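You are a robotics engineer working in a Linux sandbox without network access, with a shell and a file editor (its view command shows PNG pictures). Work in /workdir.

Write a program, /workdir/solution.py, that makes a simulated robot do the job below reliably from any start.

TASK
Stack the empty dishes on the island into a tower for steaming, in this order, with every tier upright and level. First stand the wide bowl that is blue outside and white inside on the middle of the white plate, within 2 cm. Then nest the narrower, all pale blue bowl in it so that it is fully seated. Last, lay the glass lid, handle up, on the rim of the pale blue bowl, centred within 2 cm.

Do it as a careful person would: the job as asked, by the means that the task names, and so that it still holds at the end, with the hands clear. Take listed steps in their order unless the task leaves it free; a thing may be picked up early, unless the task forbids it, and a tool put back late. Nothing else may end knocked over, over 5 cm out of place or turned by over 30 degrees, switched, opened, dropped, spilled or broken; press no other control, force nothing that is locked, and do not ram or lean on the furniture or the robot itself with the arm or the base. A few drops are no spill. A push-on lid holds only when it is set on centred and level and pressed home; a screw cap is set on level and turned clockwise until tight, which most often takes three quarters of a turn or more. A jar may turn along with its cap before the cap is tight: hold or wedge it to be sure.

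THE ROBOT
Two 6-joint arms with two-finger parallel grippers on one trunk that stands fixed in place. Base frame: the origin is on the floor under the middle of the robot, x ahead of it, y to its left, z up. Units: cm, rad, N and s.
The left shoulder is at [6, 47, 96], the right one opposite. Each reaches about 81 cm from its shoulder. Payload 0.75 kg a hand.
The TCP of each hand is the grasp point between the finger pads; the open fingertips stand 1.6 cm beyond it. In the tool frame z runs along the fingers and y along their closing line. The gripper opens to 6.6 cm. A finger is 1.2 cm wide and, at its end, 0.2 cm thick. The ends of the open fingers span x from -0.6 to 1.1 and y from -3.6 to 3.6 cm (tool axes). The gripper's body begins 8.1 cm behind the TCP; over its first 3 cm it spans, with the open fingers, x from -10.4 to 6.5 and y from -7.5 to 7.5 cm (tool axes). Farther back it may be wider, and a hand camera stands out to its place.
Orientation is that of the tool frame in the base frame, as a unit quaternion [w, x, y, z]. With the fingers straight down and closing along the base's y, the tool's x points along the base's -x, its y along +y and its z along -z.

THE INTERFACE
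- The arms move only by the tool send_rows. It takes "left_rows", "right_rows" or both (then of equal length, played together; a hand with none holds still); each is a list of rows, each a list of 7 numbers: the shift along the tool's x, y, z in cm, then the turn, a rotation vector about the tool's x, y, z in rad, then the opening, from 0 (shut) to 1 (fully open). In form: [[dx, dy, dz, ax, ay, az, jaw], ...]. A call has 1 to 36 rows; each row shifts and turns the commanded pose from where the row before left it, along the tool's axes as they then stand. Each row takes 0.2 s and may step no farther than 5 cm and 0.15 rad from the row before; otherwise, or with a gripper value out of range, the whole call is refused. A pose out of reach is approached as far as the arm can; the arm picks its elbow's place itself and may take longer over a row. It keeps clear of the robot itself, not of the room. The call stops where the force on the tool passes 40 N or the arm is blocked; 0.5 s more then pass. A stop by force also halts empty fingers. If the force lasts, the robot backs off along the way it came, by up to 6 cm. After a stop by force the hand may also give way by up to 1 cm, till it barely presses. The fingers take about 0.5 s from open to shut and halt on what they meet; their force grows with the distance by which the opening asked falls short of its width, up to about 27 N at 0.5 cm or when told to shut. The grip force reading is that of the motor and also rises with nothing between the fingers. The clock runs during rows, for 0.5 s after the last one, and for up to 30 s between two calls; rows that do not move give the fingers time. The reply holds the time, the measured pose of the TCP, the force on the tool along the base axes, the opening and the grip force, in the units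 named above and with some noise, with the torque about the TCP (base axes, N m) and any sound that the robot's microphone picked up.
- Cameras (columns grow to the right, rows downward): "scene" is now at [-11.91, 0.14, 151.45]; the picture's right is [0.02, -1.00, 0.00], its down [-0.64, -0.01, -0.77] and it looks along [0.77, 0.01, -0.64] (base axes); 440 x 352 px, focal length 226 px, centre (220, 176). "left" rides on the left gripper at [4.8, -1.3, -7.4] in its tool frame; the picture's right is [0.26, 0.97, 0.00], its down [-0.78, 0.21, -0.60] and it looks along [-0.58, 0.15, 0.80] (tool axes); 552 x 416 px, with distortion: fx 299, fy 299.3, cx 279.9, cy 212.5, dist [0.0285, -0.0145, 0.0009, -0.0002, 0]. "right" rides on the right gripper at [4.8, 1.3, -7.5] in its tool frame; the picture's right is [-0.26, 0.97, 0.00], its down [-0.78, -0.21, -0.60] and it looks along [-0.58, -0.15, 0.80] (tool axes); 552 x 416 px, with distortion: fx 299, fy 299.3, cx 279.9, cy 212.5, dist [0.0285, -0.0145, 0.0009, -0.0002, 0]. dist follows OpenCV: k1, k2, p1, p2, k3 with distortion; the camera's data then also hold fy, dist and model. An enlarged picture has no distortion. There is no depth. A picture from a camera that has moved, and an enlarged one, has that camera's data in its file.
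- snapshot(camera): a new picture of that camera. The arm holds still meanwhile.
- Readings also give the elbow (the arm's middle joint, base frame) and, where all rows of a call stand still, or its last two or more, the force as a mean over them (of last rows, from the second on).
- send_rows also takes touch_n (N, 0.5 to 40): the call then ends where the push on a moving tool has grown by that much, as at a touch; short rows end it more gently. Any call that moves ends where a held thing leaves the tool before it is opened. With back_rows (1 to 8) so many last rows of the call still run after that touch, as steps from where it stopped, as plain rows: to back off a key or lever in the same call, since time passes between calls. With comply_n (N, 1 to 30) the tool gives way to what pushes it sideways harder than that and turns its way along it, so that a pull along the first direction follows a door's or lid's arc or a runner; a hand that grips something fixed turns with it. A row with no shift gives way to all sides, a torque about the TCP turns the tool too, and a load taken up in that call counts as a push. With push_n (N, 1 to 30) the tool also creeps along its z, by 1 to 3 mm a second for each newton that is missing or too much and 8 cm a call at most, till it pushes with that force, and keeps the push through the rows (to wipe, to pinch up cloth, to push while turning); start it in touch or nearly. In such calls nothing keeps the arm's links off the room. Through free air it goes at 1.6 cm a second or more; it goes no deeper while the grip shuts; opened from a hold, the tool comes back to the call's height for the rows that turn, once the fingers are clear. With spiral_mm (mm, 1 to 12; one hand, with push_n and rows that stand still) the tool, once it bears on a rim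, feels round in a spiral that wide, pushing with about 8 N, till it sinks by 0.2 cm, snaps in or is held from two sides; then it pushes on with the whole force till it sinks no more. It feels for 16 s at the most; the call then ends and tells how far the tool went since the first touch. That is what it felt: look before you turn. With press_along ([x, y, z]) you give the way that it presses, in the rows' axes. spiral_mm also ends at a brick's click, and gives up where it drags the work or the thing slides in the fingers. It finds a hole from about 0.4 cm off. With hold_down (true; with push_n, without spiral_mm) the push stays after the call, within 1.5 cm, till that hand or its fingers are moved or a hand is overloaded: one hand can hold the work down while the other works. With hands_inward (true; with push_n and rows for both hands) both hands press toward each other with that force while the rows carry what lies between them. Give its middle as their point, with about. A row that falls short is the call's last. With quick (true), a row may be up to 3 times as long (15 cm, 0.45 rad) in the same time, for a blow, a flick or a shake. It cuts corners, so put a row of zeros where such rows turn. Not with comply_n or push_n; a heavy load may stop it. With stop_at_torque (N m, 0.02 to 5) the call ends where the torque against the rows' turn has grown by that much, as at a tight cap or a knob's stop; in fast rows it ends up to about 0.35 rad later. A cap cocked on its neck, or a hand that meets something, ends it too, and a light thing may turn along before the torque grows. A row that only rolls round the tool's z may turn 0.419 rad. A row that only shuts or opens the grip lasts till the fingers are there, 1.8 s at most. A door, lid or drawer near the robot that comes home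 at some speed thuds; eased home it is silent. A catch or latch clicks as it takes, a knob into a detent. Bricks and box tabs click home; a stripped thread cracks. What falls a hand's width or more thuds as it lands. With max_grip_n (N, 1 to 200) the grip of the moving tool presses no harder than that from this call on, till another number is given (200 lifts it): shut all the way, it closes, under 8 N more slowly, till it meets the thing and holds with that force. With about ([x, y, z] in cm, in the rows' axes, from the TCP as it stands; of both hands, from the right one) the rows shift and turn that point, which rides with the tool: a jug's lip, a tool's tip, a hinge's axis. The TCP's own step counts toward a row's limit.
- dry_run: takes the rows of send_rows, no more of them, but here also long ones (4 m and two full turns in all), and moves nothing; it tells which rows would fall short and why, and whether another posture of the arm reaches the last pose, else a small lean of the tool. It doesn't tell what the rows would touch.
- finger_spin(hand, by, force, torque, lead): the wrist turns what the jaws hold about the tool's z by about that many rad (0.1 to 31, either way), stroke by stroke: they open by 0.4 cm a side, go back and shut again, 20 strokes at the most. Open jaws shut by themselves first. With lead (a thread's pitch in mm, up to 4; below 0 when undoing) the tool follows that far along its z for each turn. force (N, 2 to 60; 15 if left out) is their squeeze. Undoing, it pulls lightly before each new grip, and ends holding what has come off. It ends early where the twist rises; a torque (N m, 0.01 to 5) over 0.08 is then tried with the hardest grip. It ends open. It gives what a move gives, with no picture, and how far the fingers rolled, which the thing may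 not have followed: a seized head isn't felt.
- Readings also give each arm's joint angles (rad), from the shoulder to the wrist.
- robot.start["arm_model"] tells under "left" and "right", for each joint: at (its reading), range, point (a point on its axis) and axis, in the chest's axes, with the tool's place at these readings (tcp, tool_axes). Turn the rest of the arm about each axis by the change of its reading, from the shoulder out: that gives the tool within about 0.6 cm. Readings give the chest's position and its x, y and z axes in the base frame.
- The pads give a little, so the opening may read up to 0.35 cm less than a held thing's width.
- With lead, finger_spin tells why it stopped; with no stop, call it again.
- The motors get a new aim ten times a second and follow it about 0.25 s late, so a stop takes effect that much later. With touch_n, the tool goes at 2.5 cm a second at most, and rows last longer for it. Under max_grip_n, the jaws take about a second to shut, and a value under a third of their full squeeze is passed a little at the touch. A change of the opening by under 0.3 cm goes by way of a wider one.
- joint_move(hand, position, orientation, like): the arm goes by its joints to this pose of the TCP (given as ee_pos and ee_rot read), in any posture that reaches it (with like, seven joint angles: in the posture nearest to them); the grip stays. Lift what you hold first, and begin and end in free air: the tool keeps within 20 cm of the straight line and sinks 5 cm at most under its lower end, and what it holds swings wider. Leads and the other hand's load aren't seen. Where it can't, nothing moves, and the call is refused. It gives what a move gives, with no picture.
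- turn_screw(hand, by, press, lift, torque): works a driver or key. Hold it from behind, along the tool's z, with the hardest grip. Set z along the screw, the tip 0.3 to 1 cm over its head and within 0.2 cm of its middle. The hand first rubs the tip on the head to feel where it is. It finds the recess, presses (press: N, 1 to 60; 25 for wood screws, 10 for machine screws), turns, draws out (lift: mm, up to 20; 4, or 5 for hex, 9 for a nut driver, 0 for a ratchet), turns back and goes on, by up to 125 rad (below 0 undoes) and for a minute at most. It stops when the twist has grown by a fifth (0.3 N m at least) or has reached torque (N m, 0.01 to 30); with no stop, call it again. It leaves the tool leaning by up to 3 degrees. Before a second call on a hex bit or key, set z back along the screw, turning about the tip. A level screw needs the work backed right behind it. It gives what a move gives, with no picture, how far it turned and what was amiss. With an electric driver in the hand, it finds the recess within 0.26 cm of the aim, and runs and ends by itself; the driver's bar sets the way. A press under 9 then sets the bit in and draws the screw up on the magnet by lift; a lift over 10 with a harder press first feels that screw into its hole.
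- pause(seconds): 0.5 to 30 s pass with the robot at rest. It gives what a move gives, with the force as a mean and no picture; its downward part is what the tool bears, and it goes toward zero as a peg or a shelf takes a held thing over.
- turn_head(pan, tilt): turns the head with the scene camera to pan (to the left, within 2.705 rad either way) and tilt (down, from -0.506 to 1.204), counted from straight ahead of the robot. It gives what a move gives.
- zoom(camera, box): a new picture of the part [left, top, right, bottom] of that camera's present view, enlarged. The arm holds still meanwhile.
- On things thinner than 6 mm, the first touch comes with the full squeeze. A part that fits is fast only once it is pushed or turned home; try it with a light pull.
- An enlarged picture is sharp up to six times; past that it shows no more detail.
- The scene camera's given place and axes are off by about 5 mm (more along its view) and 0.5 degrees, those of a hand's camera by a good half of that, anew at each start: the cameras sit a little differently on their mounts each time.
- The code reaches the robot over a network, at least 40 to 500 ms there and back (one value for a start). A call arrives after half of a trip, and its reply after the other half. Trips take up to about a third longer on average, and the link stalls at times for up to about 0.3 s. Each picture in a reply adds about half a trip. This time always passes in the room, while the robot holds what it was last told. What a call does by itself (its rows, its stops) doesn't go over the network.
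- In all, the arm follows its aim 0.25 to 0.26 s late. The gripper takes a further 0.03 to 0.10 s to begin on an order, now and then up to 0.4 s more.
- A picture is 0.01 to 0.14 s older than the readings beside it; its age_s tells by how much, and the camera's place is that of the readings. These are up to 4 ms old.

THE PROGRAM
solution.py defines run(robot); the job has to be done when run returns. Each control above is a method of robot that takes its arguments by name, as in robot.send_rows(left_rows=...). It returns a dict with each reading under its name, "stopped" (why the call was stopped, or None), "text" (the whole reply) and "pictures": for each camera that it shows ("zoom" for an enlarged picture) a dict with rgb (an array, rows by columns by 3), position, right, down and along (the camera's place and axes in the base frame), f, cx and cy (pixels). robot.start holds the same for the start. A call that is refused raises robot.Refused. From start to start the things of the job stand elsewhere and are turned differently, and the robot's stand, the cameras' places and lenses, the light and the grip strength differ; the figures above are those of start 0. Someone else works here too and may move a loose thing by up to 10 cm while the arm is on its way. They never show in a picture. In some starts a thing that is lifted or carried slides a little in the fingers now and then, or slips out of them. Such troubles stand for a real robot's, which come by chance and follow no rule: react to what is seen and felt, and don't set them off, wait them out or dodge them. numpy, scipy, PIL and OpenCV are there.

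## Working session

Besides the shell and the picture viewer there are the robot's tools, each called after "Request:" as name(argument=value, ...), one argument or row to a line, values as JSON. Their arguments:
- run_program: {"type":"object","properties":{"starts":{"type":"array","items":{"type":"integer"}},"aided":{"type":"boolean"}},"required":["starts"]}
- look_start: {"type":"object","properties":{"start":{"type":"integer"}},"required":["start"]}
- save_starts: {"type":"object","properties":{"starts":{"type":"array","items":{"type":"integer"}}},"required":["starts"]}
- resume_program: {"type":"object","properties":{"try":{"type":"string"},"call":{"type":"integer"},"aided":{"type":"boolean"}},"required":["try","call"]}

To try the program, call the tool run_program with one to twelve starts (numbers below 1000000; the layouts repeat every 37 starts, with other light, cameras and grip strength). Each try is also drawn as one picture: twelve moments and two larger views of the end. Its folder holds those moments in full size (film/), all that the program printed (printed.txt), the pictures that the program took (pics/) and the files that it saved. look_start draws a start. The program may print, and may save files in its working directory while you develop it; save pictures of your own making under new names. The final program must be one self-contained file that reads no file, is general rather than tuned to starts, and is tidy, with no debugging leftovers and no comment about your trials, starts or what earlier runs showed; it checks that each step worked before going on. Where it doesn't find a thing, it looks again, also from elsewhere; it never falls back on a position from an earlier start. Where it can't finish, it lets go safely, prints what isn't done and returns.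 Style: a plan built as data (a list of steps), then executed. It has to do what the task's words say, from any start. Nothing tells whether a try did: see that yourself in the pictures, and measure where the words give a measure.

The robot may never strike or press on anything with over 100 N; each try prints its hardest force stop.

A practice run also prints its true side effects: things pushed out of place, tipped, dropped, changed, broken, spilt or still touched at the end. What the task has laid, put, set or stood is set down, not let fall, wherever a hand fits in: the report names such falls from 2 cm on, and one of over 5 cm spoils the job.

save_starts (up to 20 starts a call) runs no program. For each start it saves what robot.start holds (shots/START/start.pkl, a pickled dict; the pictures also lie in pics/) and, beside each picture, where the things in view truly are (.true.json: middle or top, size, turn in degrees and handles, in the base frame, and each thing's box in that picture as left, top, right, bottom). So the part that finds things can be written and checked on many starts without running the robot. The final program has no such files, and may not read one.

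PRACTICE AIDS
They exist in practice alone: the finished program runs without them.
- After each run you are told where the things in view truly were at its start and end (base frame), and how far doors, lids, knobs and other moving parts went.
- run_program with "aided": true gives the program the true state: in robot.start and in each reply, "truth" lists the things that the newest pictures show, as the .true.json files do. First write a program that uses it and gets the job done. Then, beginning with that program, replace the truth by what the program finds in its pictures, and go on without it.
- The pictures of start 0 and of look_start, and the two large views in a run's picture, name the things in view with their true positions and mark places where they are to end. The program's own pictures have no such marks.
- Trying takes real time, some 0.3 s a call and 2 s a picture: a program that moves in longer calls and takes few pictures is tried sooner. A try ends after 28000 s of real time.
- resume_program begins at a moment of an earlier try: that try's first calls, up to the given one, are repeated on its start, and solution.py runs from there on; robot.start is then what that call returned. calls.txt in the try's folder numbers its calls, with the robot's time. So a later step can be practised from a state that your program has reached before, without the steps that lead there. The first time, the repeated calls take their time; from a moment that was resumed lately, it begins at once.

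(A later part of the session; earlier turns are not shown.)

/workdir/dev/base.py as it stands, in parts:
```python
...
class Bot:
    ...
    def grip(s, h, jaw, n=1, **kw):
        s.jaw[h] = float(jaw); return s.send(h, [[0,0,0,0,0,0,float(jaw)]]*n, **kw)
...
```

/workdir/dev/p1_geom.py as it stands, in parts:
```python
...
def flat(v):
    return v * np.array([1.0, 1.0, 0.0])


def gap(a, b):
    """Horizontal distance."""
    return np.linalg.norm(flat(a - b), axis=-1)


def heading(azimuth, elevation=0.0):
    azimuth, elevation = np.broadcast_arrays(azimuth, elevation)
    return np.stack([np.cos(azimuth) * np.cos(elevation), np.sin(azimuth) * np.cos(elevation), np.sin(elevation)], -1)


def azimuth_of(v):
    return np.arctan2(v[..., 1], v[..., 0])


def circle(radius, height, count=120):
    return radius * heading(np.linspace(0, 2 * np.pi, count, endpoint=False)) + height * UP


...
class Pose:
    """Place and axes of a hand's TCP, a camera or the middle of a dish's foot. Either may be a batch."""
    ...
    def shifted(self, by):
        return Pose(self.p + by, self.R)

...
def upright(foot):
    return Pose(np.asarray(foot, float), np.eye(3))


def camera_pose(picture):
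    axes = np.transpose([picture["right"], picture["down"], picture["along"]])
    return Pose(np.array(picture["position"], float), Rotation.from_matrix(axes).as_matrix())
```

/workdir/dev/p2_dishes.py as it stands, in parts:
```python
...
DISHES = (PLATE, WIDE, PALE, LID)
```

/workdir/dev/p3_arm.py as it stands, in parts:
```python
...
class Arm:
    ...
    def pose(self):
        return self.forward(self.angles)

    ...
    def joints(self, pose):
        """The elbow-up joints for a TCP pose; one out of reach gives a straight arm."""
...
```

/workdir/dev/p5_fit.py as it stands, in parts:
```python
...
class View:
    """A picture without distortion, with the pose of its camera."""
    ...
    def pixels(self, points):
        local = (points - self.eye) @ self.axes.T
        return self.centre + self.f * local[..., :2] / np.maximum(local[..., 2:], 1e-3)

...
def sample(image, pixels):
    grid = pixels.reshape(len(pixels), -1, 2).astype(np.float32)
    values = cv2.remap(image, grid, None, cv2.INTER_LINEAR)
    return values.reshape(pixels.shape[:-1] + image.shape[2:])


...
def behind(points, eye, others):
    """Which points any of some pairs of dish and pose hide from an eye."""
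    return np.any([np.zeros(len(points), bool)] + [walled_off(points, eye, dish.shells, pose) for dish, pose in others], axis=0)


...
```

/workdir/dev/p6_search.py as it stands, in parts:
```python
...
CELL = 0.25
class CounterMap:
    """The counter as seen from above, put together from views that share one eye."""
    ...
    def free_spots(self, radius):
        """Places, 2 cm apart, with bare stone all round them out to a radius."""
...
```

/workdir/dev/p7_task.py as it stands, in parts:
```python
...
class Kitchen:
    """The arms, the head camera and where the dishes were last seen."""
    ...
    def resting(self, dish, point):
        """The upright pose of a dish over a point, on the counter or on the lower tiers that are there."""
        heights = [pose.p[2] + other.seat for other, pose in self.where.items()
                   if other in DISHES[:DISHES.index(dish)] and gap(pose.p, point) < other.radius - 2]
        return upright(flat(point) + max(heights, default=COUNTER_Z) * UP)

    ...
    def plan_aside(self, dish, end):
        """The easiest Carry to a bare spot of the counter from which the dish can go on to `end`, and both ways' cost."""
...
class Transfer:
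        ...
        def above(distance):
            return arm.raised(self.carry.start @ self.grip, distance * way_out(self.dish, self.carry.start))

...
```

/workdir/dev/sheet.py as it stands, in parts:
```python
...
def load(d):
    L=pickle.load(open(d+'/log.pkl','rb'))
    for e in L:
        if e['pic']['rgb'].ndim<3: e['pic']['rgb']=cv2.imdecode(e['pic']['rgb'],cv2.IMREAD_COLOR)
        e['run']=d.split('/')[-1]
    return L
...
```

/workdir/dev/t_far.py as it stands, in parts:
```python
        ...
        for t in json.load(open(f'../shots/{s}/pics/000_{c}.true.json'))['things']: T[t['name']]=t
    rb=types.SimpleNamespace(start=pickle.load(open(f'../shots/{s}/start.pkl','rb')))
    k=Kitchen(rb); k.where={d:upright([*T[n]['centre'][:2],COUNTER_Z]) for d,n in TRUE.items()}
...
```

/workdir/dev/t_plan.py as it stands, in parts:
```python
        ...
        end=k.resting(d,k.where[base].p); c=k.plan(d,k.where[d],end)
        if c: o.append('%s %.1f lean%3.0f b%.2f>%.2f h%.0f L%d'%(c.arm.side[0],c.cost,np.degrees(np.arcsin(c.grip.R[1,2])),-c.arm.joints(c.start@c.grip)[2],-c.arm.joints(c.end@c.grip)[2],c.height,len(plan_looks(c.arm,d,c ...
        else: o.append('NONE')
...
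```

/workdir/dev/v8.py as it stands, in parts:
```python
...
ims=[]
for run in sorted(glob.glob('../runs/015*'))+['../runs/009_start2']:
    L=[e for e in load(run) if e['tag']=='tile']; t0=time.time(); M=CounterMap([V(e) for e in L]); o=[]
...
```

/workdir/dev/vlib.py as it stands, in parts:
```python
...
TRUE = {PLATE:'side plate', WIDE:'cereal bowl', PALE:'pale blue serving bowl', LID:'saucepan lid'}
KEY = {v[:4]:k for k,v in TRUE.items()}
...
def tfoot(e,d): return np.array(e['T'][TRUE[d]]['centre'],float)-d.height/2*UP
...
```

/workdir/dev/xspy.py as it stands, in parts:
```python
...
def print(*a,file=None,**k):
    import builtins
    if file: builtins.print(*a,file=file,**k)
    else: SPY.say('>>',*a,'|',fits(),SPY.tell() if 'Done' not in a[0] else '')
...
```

```bash
cd /workdir; for s in 1 21; do echo == $s; cut -c1-220 runs/017_start$s/log.txt; done
```

```text
== 1
4 8s >> Done: park the arms |  
10 8s STOCK side[2.  0.1 0. ] t0/0 cere[ 1.3 -0.1  0. ] t0/0 pale[ 1.6  0.2 -0. ] t0/0 sauc[ 1.7 -0.1  0. ] t0/0 | S0.88/134 C0.95/262 P0.78/291 L0.80/289
18 8s STOCK side[1.7 0.1 0. ] t0/0 cere[ 1.1 -0.   0. ] t0/0 pale[ 1.4  0.1 -0. ] t0/0 sauc[ 1.4 -0.1  0. ] t0/0 | S0.87/134 C0.96/258 P0.73/290 L0.66/279 S0.86/134 C0.96/261 P0.74/292 L0.79/290
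18 8s >> Done: find the dishes |  
22 22s   align    cere left cost 2.7 lean -45 bend 0.52>0.62 bias [-0.5 -0.2 -0.   3.2 -0.5  3.8] | C0.89/166 C0.91/185
30 34s   STOP take_cere stopped in row 1 (left hand): 
35 39s   take     cere w 1.31 moved [-0.2 -0.1  0.1] t2 | C0.93/248 C0.92/219
36 41s   STOP lift_cere stopped in row 5 (left hand): 
37 42s   STOP lift_cere stopped in row 3 (left hand): 
38 44s   STOP lift_cere stopped in row 3 (left hand): 
40 46s   STOP lift_cere stopped in row 3 (left hand): 
41 48s   STOP lift_cere stopped in row 2 (left hand): 
43 50s   STOP lift_cere stopped in row 2 (left hand): 
47 54s   STOP lift_cere stopped in row 5 (left hand): 
49 57s   STOP lift_cere stopped in row 3 (left hand): 
50 59s   STOP lift_cere stopped in row 4 (left hand): 
51 61s   STOP lift_cere stopped in row 4 (left hand): 
52 63s   STOP lift_cere stopped in row 4 (left hand): 
54 65s   STOP lift_cere stopped in row 3 (left hand): 
56 69s   STOP lift_cere stopped in row 3 (left hand): 
57 70s >> wide blue and white bowl: the arm was stopped while carrying it | C0.92/235 side[66.9 10.3 91.4]t0 cere[ 46.3 -13.5  94.1]t3 pale[53.   28.6  91.45]t0 sauc[ 69.  -11.4  91.4]t0
58 72s   STOP lift_cere stopped in row 3 (left hand): 
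59 74s   STOP lift_cere stopped in row 5 (left hand): 
60 76s   STOP lift_cere stopped in row 5 (left hand): 
61 77s   STOP lift_cere stopped in row 6 (left hand): 
62 80s   STOP lift_cere stopped in row 5 (left hand): 
63 82s   STOP lift_cere stopped in row 5 (left hand): 
64 84s   put_back cere w 1.13 true-seat [-2.58  1.84  0.2 ] t4 est [-1.48  1.74  2.63] t5 | 
72 97s   let_go   cere w 6.60 true-seat [-2.78  2.04 -0.  ] t0 est [-1.48  1.74  2.63] t5 | 
76 97s STOCK side[1.7 0.1 0. ] t0/0 cere[ 1.1 -0.   0. ] t0/0 pale[ 1.4  0.1 -0. ] t0/0 sauc[ 1.4 -0.1  0. ] t0/0 | S0.83/134 C0.97/258 P0.74/291 L0.78/304
80 106s   align    cere left cost 2.2 lean -45 bend 0.73>0.62 bias [-0.5 -0.2 -0.   3.3 -0.5  4.1] | C0.90/208 C0.92/195
92 122s   take     cere w 1.26 moved [ 0.  -0.3  0.1] t1 | C0.95/262 C0.90/228
98 129s   STOP lift_cere stopped in row 1 (left hand): 
100 131s   lift     cere w 1.21 true-seat [-22.6 -21.9   5.7] t0 est [-22.74 -22.09   5.24] t0 sag 16 | C0.89/261 C0.94/236
103 137s   bring    cere w 1.21 true-seat [-1.2  0.6  5.8] t1 est [-0.97  0.57  5.53] t1 | C0.93/215 S0.84/101
108 144s   press    cere w 1.21 true-seat [-0.2 -0.2  0.1] t2 est [-0.2   0.19  1.39] t0 | C0.96/215
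109 144s   set_down cere w 1.21 true-seat [-0.2 -0.2  0.1] t2 est [ 0.21 -0.22 -0.  ] t1 | C0.97/210
117 157s   let_go   cere w 6.61 true-seat [-0.1 -0.3  0. ] t0 est [ 0.21 -0.22 -0.  ] t1 | 
121 157s STOCK side[1.6 0.1 0. ] t0/0 cere[1.4 0.  0. ] t0/0 pale[ 1.4  0.1 -0. ] t0/0 sauc[ 1.4 -0.1  0. ] t0/0 | S0.87/93 C0.98/229 P0.75/291 L0.79/308
121 157s >> Done: stand the wide bowl on the plate |  
125 163s   align    pale left cost 3.0 lean -45 bend 0.76>0.57 bias [-1.  -0.4  0.   3.5 -0.9  4.1] | P0.78/290 P0.85/254
136 179s   take     pale w 0.56 moved [ 0.4 -0.1  0.1] t3 | P0.67/278 P0.77/256
139 184s   lift     pale w 0.55 true-seat [-17.8  18.8   8.8] t1 est [-17.73  19.08   8.8 ] t0 sag 2 | P0.68/243
141 190s   bring    pale w 0.54 true-seat [-3.2  0.9  8.9] t1 est [-3.44  0.92  9.08] t2 | P0.78/216 C0.97/172
145 196s   STOP set_down_pale stopped in row 1 (left hand): 
149 199s   STOP set_down_pale stopped in row 1 (left hand): 
151 202s   STOP set_down_pale stopped in row 1 (left hand): 
153 204s   STOP set_down_pale stopped in row 1 (left hand): 
155 207s   press    pale w 0.50 true-seat [0.2 0.  0.1] t2 est [-0.17  0.6   0.54] t1 | P0.72/179
156 207s   set_down pale w 0.50 true-seat [ 0.2 -0.1  0.1] t2 est [ 0.27 -0.22 -0.  ] t1 | P0.77/173
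164 220s   let_go   pale w 6.61 true-seat [0.1 0.  0. ] t0 est [ 0.27 -0.22 -0.  ] t1 | 
168 220s STOCK side[1.6 0.1 0. ] t0/0 cere[ 1.6 -0.   0. ] t0/0 pale[ 1.4 -0.   0. ] t0/0 sauc[ 1.4 -0.1  0. ] t0/0 | S0.89/92 C0.88/141 P0.87/229 L0.79/308
168 220s >> Done: nest the pale bowl in the wide bowl |  
170 220s ASIDE [50.  -1.  91.4] 4.094144396325204
174 229s   align    sauc right cost 1.6 lean -55 bend 0.71>0.84 bias [-0.3 -0.4 -0.1 -0.8  0.7 -0.6] | L0.63/252 L0.84/337
188 247s   take     sauc w 3.90 moved [-0.1  0.1  0. ] t0 | L0.64/249 L0.64/178
192 253s   lift     sauc w 3.90 true-seat [ 15.1 -12.6  12.9] t1 est [ 16.56 -12.64  12.68] t0 sag 2 | L0.73/185
196 260s   bring    sauc w 3.90 true-seat [-5.  -2.3 12.8] t1 est [-3.8  -2.36 12.66] t0 | L0.71/291 L0.73/291
202 270s   press    sauc w 3.90 true-seat [-1.3  0.1  0.3] t1 est [-0.21 -0.13  1.58] t0 | L0.68/284
203 270s   set_down sauc w 3.90 true-seat [-1.3  0.1  0.3] t1 est [ 0.01  0.02 -0.  ] t1 | L0.77/284
211 284s   let_go   sauc w 6.59 true-seat [-1.3  0.1 -0. ] t0 est [ 0.01  0.02 -0.  ] t1 | 
215 284s STOCK side[1.6 0.1 0. ] t0/0 cere[ 1.6 -0.   0. ] t0/0 pale[ 1.4 -0.   0. ] t0/0 sauc[ 1.1 -0.   0. ] t0/0 | S0.90/93 C0.86/141 P0.83/229 L0.76/358
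219 291s   align    sauc left cost 2.2 lean -65 bend 0.80>0.66 bias [-0.9 -0.4  0.   3.5 -0.9  4.2] | L0.74/358 L0.78/314
229 306s   take     sauc w 3.69 moved [-0.1  0.   0. ] t0 | L0.70/316 L0.68/299
233 312s   lift     sauc w 3.69 true-seat [-21.5  -8.7   3. ] t1 est [-21.59  -8.63   2.85] t0 sag 1 | L0.74/270
235 318s   bring    sauc w 3.69 true-seat [-1.3  0.1  3.2] t2 est [-1.28  0.11  3.16] t2 | L0.82/184 C0.92/122
239 322s   STOP set_down_sauc stopped in row 1 (left hand): 
243 327s   press    sauc w 3.69 true-seat [0.  0.1 0.3] t0 est [-0.41  0.16  0.87] t1 | L0.83/182
244 327s   set_down sauc w 3.69 true-seat [0.  0.1 0.3] t0 est [ 0.05  0.26 -0.  ] t1 | L0.79/173
252 339s   let_go   sauc w 6.58 true-seat [0.  0.1 0. ] t0 est [ 0.05  0.26 -0.  ] t1 | 
256 339s STOCK side[1.6 0.1 0. ] t0/0 cere[1.6 0.1 0. ] t0/0 pale[ 1.4 -0.   0. ] t0/0 sauc[1.4 0.  0. ] t0/0 | S0.82/92 C0.95/107 P0.63/172 L0.81/300
256 339s >> Done: lay the lid on the pale bowl |  
256 339s >> Done: check the tower |  
256 339s END side[66.9 10.3 91.4]t0 cere[67.   9.6 92. ]t0 pale[67.1   9.6  92.85]t0 sauc[ 67.1   9.7 101.2]t0
== 21
4 7s >> Done: park the arms |  
10 7s STOCK side[ 0.1 -0.8  0. ] t0/0 cere[-0.1 -0.8  0. ] t0/0 pale[-0.1 -0.8 -0. ] t0/0 sauc[-0.  -0.9  0. ] t0/0 | S0.95/114 C0.97/270 P0.80/255 L0.73/237
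18 7s STOCK side[ 0.  -0.8  0. ] t0/0 cere[-0.2 -0.8  0. ] t0/0 pale[-0.2 -0.8 -0. ] t0/0 sauc[-0.1 -0.9  0. ] t0/0 | S0.98/114 C0.97/270 P0.78/255 L0.74/234 S0.94/114 C0.97/270 P0.80/255 L0.72/236
18 7s >> Done: find the dishes |  
22 21s   align    cere left cost 3.2 lean -50 bend 0.46>0.75 bias [-0.4 -0.3 -0.1  0.9  0.3  2.3] | C0.83/186 C0.89/186
39 44s   take     cere w 1.44 moved [-0.4  0.   0.1] t3 | C0.96/245 C0.92/234
41 47s   STOP lift_cere stopped in row 2 (left hand): 
45 53s   STOP lift_cere stopped in row 3 (left hand): 
47 56s   STOP lift_cere stopped in row 2 (left hand): 
49 58s   STOP lift_cere stopped in row 1 (left hand): 
52 62s   STOP lift_cere stopped in row 1 (left hand): 
54 64s   STOP lift_cere stopped in row 2 (left hand): 
56 67s   STOP lift_cere stopped in row 1 (left hand): 
58 69s   lift     cere w 1.19 true-seat [-18.4 -24.1   3.1] t2 est [-18.42 -24.12   3.07] t1 sag 17 | C0.92/243 C0.94/227
60 74s   bring    cere w 1.19 true-seat [-1.3  0.4  4.5] t1 est [-1.32  0.43  4.4 ] t1 | C0.91/186 S0.88/83
67 83s   press    cere w 1.19 true-seat [-0.2 -0.1  0. ] t0 est [-0.52  0.09  1.64] t0 | C0.90/184
68 83s   set_down cere w 1.19 true-seat [-0.2 -0.1  0. ] t1 est [ 0.   -0.07 -0.  ] t1 | C0.92/183
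76 97s   let_go   cere w 6.61 true-seat [-0.1 -0.2  0. ] t0 est [ 0.   -0.07 -0.  ] t1 | 
80 97s STOCK side[ 0.  -0.9  0. ] t0/0 cere[-0.1 -0.8  0. ] t0/0 pale[-0.2 -0.8 -0. ] t0/0 sauc[-0.1 -0.9  0. ] t0/0 | S0.85/79 C0.98/196 P0.79/255 L0.75/277
80 97s >> Done: stand the wide bowl on the plate |  
84 103s   align    pale left cost 2.7 lean -40 bend 0.76>0.59 bias [-0.5 -0.3 -0.1  1.1  0.8  2. ] | P0.72/223 P0.78/252
95 121s   take     pale w 0.65 moved [0.  0.1 0.1] t2 | P0.70/246 P0.72/228
98 125s   lift     pale w 0.65 true-seat [-16.8  19.5   8.5] t0 est [-16.84  19.56   8.54] t0 sag 2 | P0.59/229 P0.62/226
100 132s   bring    pale w 0.65 true-seat [-3.   2.   8.4] t4 est [-3.16  1.99  8.4 ] t3 | P0.81/174 C0.97/147
104 138s   press    pale w 0.61 true-seat [ 0.1 -0.1  0. ] t0 est [-0.46  0.23  1.29] t0 | P0.74/142
105 138s   set_down pale w 0.61 true-seat [ 0.1 -0.1  0. ] t0 est [ 0.08 -0.06 -0.  ] t1 | P0.68/137
113 152s   let_go   pale w 6.62 true-seat [ 0.1 -0.1  0. ] t0 est [ 0.08 -0.06 -0.  ] t1 | 
117 152s STOCK side[ 0.  -0.9  0. ] t0/0 cere[-0.1 -0.8  0. ] t0/0 pale[-0.2 -0.8  0. ] t0/0 sauc[-0.1 -0.9  0. ] t0/0 | S0.85/79 C0.90/120 P0.75/199 L0.75/277
117 152s >> Done: nest the pale bowl in the wide bowl |  
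119 152s ASIDE [44.   7.  91.4] 3.153395946211811
123 162s   align    sauc right cost 1.3 lean -45 bend 0.67>0.69 bias [-0.3 -0.2 -0.1 -0.5  0.5 -0.3] | L0.71/225 L0.68/308
138 182s   take     sauc w 3.89 moved [-0.1  0.2  0. ] t0 | L0.64/259 L0.66/178
141 187s   lift     sauc w 3.89 true-seat [ 20.3 -25.9  12.6] t1 est [ 20.33 -26.7   12.36] t0 sag 1 | L0.61/177 L0.64/177
143 193s   bring    sauc w 3.89 true-seat [-4.  -3.2 12.9] t2 est [-4.03 -3.97 12.69] t2 | L0.78/293
150 205s   press    sauc w 3.89 true-seat [-0.1  0.9 -0. ] t0 est [-0.27 -0.17  1.67] t0 | L0.68/285
151 205s   set_down sauc w 3.89 true-seat [-0.1  0.9 -0. ] t0 est [-0.07  0.2  -0.  ] t1 | L0.63/279
159 219s   let_go   sauc w 6.60 true-seat [-0.1  0.9 -0. ] t0 est [-0.07  0.2  -0.  ] t1 | 
166 219s STOCK side[ 0.  -0.9  0. ] t0/0 cere[-0.1 -0.8  0. ] t0/0 sauc[-0.2 -0.8  0. ] t0/0 pale[-0.2 -0.8  0. ] t0/0 | S0.86/80 C0.88/120 P0.76/199 L0.70/369 P0.76/199
170 228s   align    sauc left cost 1.8 lean -60 bend 1.48>0.64 bias [-0.5 -0.2 -0.2  1.   0.9  2.1] | L0.67/371 L0.73/312
180 243s   take     sauc w 3.73 moved [0. 0. 0.] t0 | L0.67/324 L0.65/308
183 248s   lift     sauc w 3.73 true-seat [-22.3  -0.1   2.8] t0 est [-22.14  -0.16   2.69] t0 sag 1 | L0.63/281 L0.64/280
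185 253s   bring    sauc w 3.73 true-seat [-1.   0.3  3. ] t1 est [-0.81  0.39  2.77] t1 | L0.76/160 C0.94/105
191 261s   press    sauc w 3.73 true-seat [-0.2 -0.2  0. ] t0 est [-0.39  0.41  1.62] t0 | L0.76/153
192 261s   set_down sauc w 3.73 true-seat [-0.2 -0.2  0. ] t0 est [ 0.09 -0.02 -0.  ] t0 | L0.77/150
200 274s   let_go   sauc w 6.61 true-seat [-0.1 -0.3  0. ] t0 est [ 0.09 -0.02 -0.  ] t0 | 
204 274s STOCK side[ 0.  -0.9  0. ] t0/0 cere[-0.1 -0.8  0. ] t0/0 sauc[-0.3 -0.9  0. ] t0/0 pale[-0.3 -0.9  0. ] t0/0 | S0.76/80 C0.91/90 P0.60/146 L0.71/256
204 274s >> Done: lay the lid on the pale bowl |  
204 274s >> Done: check the tower |  
204 274s END side[65.8  8.8 91.4]t0 cere[66.   8.6 92. ]t0 pale[66.1   8.6  92.85]t0 sauc[ 66.    8.3 101.2]t0
```

```bash
cd /workdir/dev; cat > t_col.py <<'E'
from vlib import *
rows={}
for d in sorted(sum([glob.glob('../runs/'+g) for g in sys.argv[1:]],[])):
    try: L=load(d)
    except Exception as e: continue
    for e in L:
        if e['tag']!='stock': continue
        for k,p,R,sup,cnt,eye,axes in e.get('fits',[])[:1]:
            dish=KEY[k]
            if TRUE[dish] not in e['T'] or sup<0.5 or gap(p,tfoot(e,dish))>3: continue
            v=View(e['pic'],Pose(eye,axes.T)); pose=Pose(p,R); off=flat(p-tfoot(e,dish))
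            oth=[(o,upright(tfoot(e,o)+off)) for o in DISHES if o is not dish and TRUE[o] in e['T']]
            if any(DISHES.index(o)>DISHES.index(dish) and gap(q.p,p)<4 for o,q in oth): continue
            arc = heading(azimuth_of(v.eye - pose.p) + np.linspace(-0.7, 0.7, 25))
            for i,patch in enumerate(dish.patches):
                pts=pose.above(patch.height)+patch.radius*arc
                h=behind(pts,v.eye,oth).mean()
                r,g,b=(sample(v.rgb,v.pixels(pts))/v.stone).T; br=(r+g+b)/3
                rows.setdefault((k,i,bool(p[2]>91.6),bool(h>0.2)),[]).append((np.median(br),np.median((b-r)/(b+r+.02)),np.median(np.abs(np.diff(br)))/np.median(br),h))
for k,v in sorted(rows.items()):
    v=np.array(v); print(k,len(v),'bright',np.percentile(v[:,0],[0,50,100]),'blue',np.percentile(v[:,1],[0,50,100]),'rough',np.percentile(v[:,2],[0,50,100]).round(3).tolist(),'hid',np.percentile(v[:,3],[0,50,100]),'|',KEY[k[0]].patches[k[1]])
E
python3 t_col.py '016*' '017*'
cat > t_aside.py <<'E'
from vlib import *
d=sys.argv[1]; n=int(sys.argv[2]); dish=KEY[sys.argv[3]]; base=DISHES[DISHES.index(dish)-1]
L=load(d); s=int(d.split('start')[-1])%37
rb=types.SimpleNamespace(start=pickle.load(open(f'../shots/{s}/start.pkl','rb')))
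k=Kitchen(rb)
for e in L:
    if e['n']<=n-2:
        for kk,p,R,sup,cnt,eye,axes in e.get('fits',[]):
            if sup>.5: k.where[KEY[kk]]=upright(p); shift=eye-e['pic']['position']
M=CounterMap([View(e['pic'],camera_pose(e['pic']).shifted(shift)) for e in L if e['n'] in (n-1,n)])
k.head.map=lambda: M
end=k.resting(dish,k.where[base].p)
pl=k.plan
def plan(dd,a,b,arms=None):
    c=pl(dd,a,b,arms); print(a.p,b.p,c and '%s %.1f lean%3.0f b%.2f>%.2f h%.0f'%(c.arm.side[0],c.cost,np.degrees(np.arcsin(c.grip.R[1,2])),-c.arm.joints(c.start@c.grip)[2],-c.arm.joints(c.end@c.grip)[2],c.height)); return c
k.plan=plan
print({a.name:b.p for a,b in k.where.items()})
k.plan_aside(dish,end)
E
python3 t_aside.py ../runs/017_start26 20 cere
```

```text
('cere', 0, False, False) 17 bright [0.94 1.19 1.8 ] blue [-0.03  0.01  0.01] rough [0.006, 0.011, 0.021] hid [0. 0. 0.] | Patch(radius=-6.5, height=4.6, brightness=(0.5, 9.0), blueness=(-0.25, 0.15), roughness=0.04)
('cere', 0, True, False) 16 bright [0.92 1.42 1.75] blue [-0.01 -0.    0.04] rough [0.006, 0.018, 0.023] hid [0. 0. 0.] | Patch(radius=-6.5, height=4.6, brightness=(0.5, 9.0), blueness=(-0.25, 0.15), roughness=0.04)
('cere', 1, False, False) 17 bright [0.37 0.56 0.96] blue [0.49 0.58 0.62] rough [0.011, 0.015, 0.025] hid [0. 0. 0.] | Patch(radius=7.2, height=5.3, brightness=(0.0, 9.0), blueness=(0.2, 1.0), roughness=0.1)
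('cere', 1, True, False) 16 bright [0.37 0.78 0.95] blue [0.47 0.62 0.62] rough [0.007, 0.014, 0.019] hid [0. 0. 0.] | Patch(radius=7.2, height=5.3, brightness=(0.0, 9.0), blueness=(0.2, 1.0), roughness=0.1)
('pale', 0, False, False) 29 bright [0.73 0.94 1.19] blue [0.15 0.18 0.22] rough [0.008, 0.014, 0.023] hid [0. 0. 0.] | Patch(radius=-5.0, height=5.0, brightness=(0.35, 9.0), blueness=(0.02, 0.45), roughness=0.04)
('pale', 0, True, False) 30 bright [0.73 0.83 1.14] blue [0.15 0.2  0.22] rough [0.006, 0.009, 0.018] hid [0. 0. 0.] | Patch(radius=-5.0, height=5.0, brightness=(0.35, 9.0), blueness=(0.02, 0.45), roughness=0.04)
('pale', 1, False, False) 29 bright [0.77 1.28 1.78] blue [0.06 0.12 0.17] rough [0.004, 0.009, 0.025] hid [0. 0. 0.] | Patch(radius=5.3, height=5.5, brightness=(0.0, 9.0), blueness=(-0.1, 0.4), roughness=0.04)
('pale', 1, True, False) 30 bright [0.3  0.52 1.77] blue [0.06 0.17 0.18] rough [0.005, 0.056, 0.087] hid [0. 0. 0.] | Patch(radius=5.3, height=5.5, brightness=(0.0, 9.0), blueness=(-0.1, 0.4), roughness=0.04)
('sauc', 0, False, False) 33 bright [0.3  0.32 0.4 ] blue [-0.03  0.    0.02] rough [0.002, 0.005, 0.009] hid [0. 0. 0.] | Patch(radius=0.8, height=5.8, brightness=(0.0, 0.85), blueness=(-1.0, 1.0), roughness=0.2)
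('sauc', 0, True, False) 9 bright [0.31 0.33 0.35] blue [-0.02  0.    0.01] rough [0.003, 0.004, 0.008] hid [0. 0. 0.] | Patch(radius=0.8, height=5.8, brightness=(0.0, 0.85), blueness=(-1.0, 1.0), roughness=0.2)
('sauc', 1, False, False) 33 bright [0.59 0.69 0.75] blue [0.01 0.01 0.04] rough [0.088, 0.118, 0.234] hid [0. 0. 0.] | Patch(radius=5.0, height=2.5, brightness=(0.35, 9.0), blueness=(-1.0, 1.0), roughness=0.5)
('sauc', 1, True, False) 9 bright [0.59 0.66 0.73] blue [0.01 0.02 0.18] rough [0.017, 0.119, 0.177] hid [0. 0. 0.] | Patch(radius=5.0, height=2.5, brightness=(0.35, 9.0), blueness=(-1.0, 1.0), roughness=0.5)
('side', 0, False, False) 16 bright [1.16 1.29 1.33] blue [0.01 0.02 0.05] rough [0.001, 0.004, 0.009] hid [0. 0. 0.] | Patch(radius=6.5, height=1.0, brightness=(0.6, 9.0), blueness=(-0.15, 0.12), roughness=0.04)
('side', 0, False, True) 1 bright [1.19 1.19 1.19] blue [0.01 0.01 0.01] rough [0.012, 0.012, 0.012] hid [0.28 0.28 0.28] | Patch(radius=6.5, height=1.0, brightness=(0.6, 9.0), blueness=(-0.15, 0.12), roughness=0.04)
('side', 0, True, False) 4 bright [1.26 1.29 1.3 ] blue [0.01 0.02 0.02] rough [0.001, 0.005, 0.007] hid [0. 0. 0.] | Patch(radius=6.5, height=1.0, brightness=(0.6, 9.0), blueness=(-0.15, 0.12), roughness=0.04)
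('side', 1, False, False) 17 bright [1.13 1.3  1.34] blue [0.   0.02 0.04] rough [0.001, 0.002, 0.005] hid [0. 0. 0.] | Patch(radius=-3.0, height=0.6, brightness=(0.6, 9.0), blueness=(-0.15, 0.12), roughness=0.04)
('side', 1, True, False) 4 bright [1.25 1.28 1.33] blue [0.01 0.01 0.02] rough [0.002, 0.002, 0.004] hid [0. 0. 0.] | Patch(radius=-3.0, height=0.6, brightness=(0.6, 9.0), blueness=(-0.15, 0.12), roughness=0.04)
{'white plate': array([66.03,  3.53, 91.4 ]), 'wide blue and white bowl': array([ 53.23, -17.55,  91.4 ]), 'pale blue bowl': array([58.79, 23.49, 91.4 ]), 'glass lid': array([ 75.13, -16.45,  91.4 ])}
[ 53.23 -17.55  91.4 ] [48.  37.  91.4] None
[ 53.23 -17.55  91.4 ] [48.  41.  91.4] None
[ 53.23 -17.55  91.4 ] [52.  39.  91.4] None
[ 53.23 -17.55  91.4 ] [88.   9.  91.4] None
[ 53.23 -17.55  91.4 ] [84.  17.  91.4] None
[ 53.23 -17.55  91.4 ] [52.  43.  91.4] None
[ 53.23 -17.55  91.4 ] [48.  45.  91.4] None
[ 53.23 -17.55  91.4 ] [56.  41.  91.4] None
```

```bash
cd /workdir/dev; cat >> t_aside.py <<'E'
im=np.clip(M.rgb,0,255).astype(np.uint8).copy()
for r,col in ((dish.radius+0.5,(0,255,0)),(dish.radius+1.5,(255,255,0)),(dish.radius+2.5,(255,0,0))):
    for p in M.free_spots(r): cv2.circle(im,(int((p[1]+75)/CELL),int((p[0]-10)/CELL)),2,col,-1)
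for o,p in k.where.items(): cv2.circle(im,(int((p.p[1]+75)/CELL),int((p.p[0]-10)/CELL)),int(o.radius/CELL),(255,0,255),1)
for x in range(20,100,10): cv2.line(im,(0,int((x-10)/CELL)),(12,int((x-10)/CELL)),(0,255,255),1)
cv2.imwrite('../pics/z.png',cv2.resize(im[::-1,::-1,::-1],None,fx=2,fy=2))
E
python3 t_aside.py ../runs/017_start26 20 cere >/dev/null
```

```text
(no output)
```

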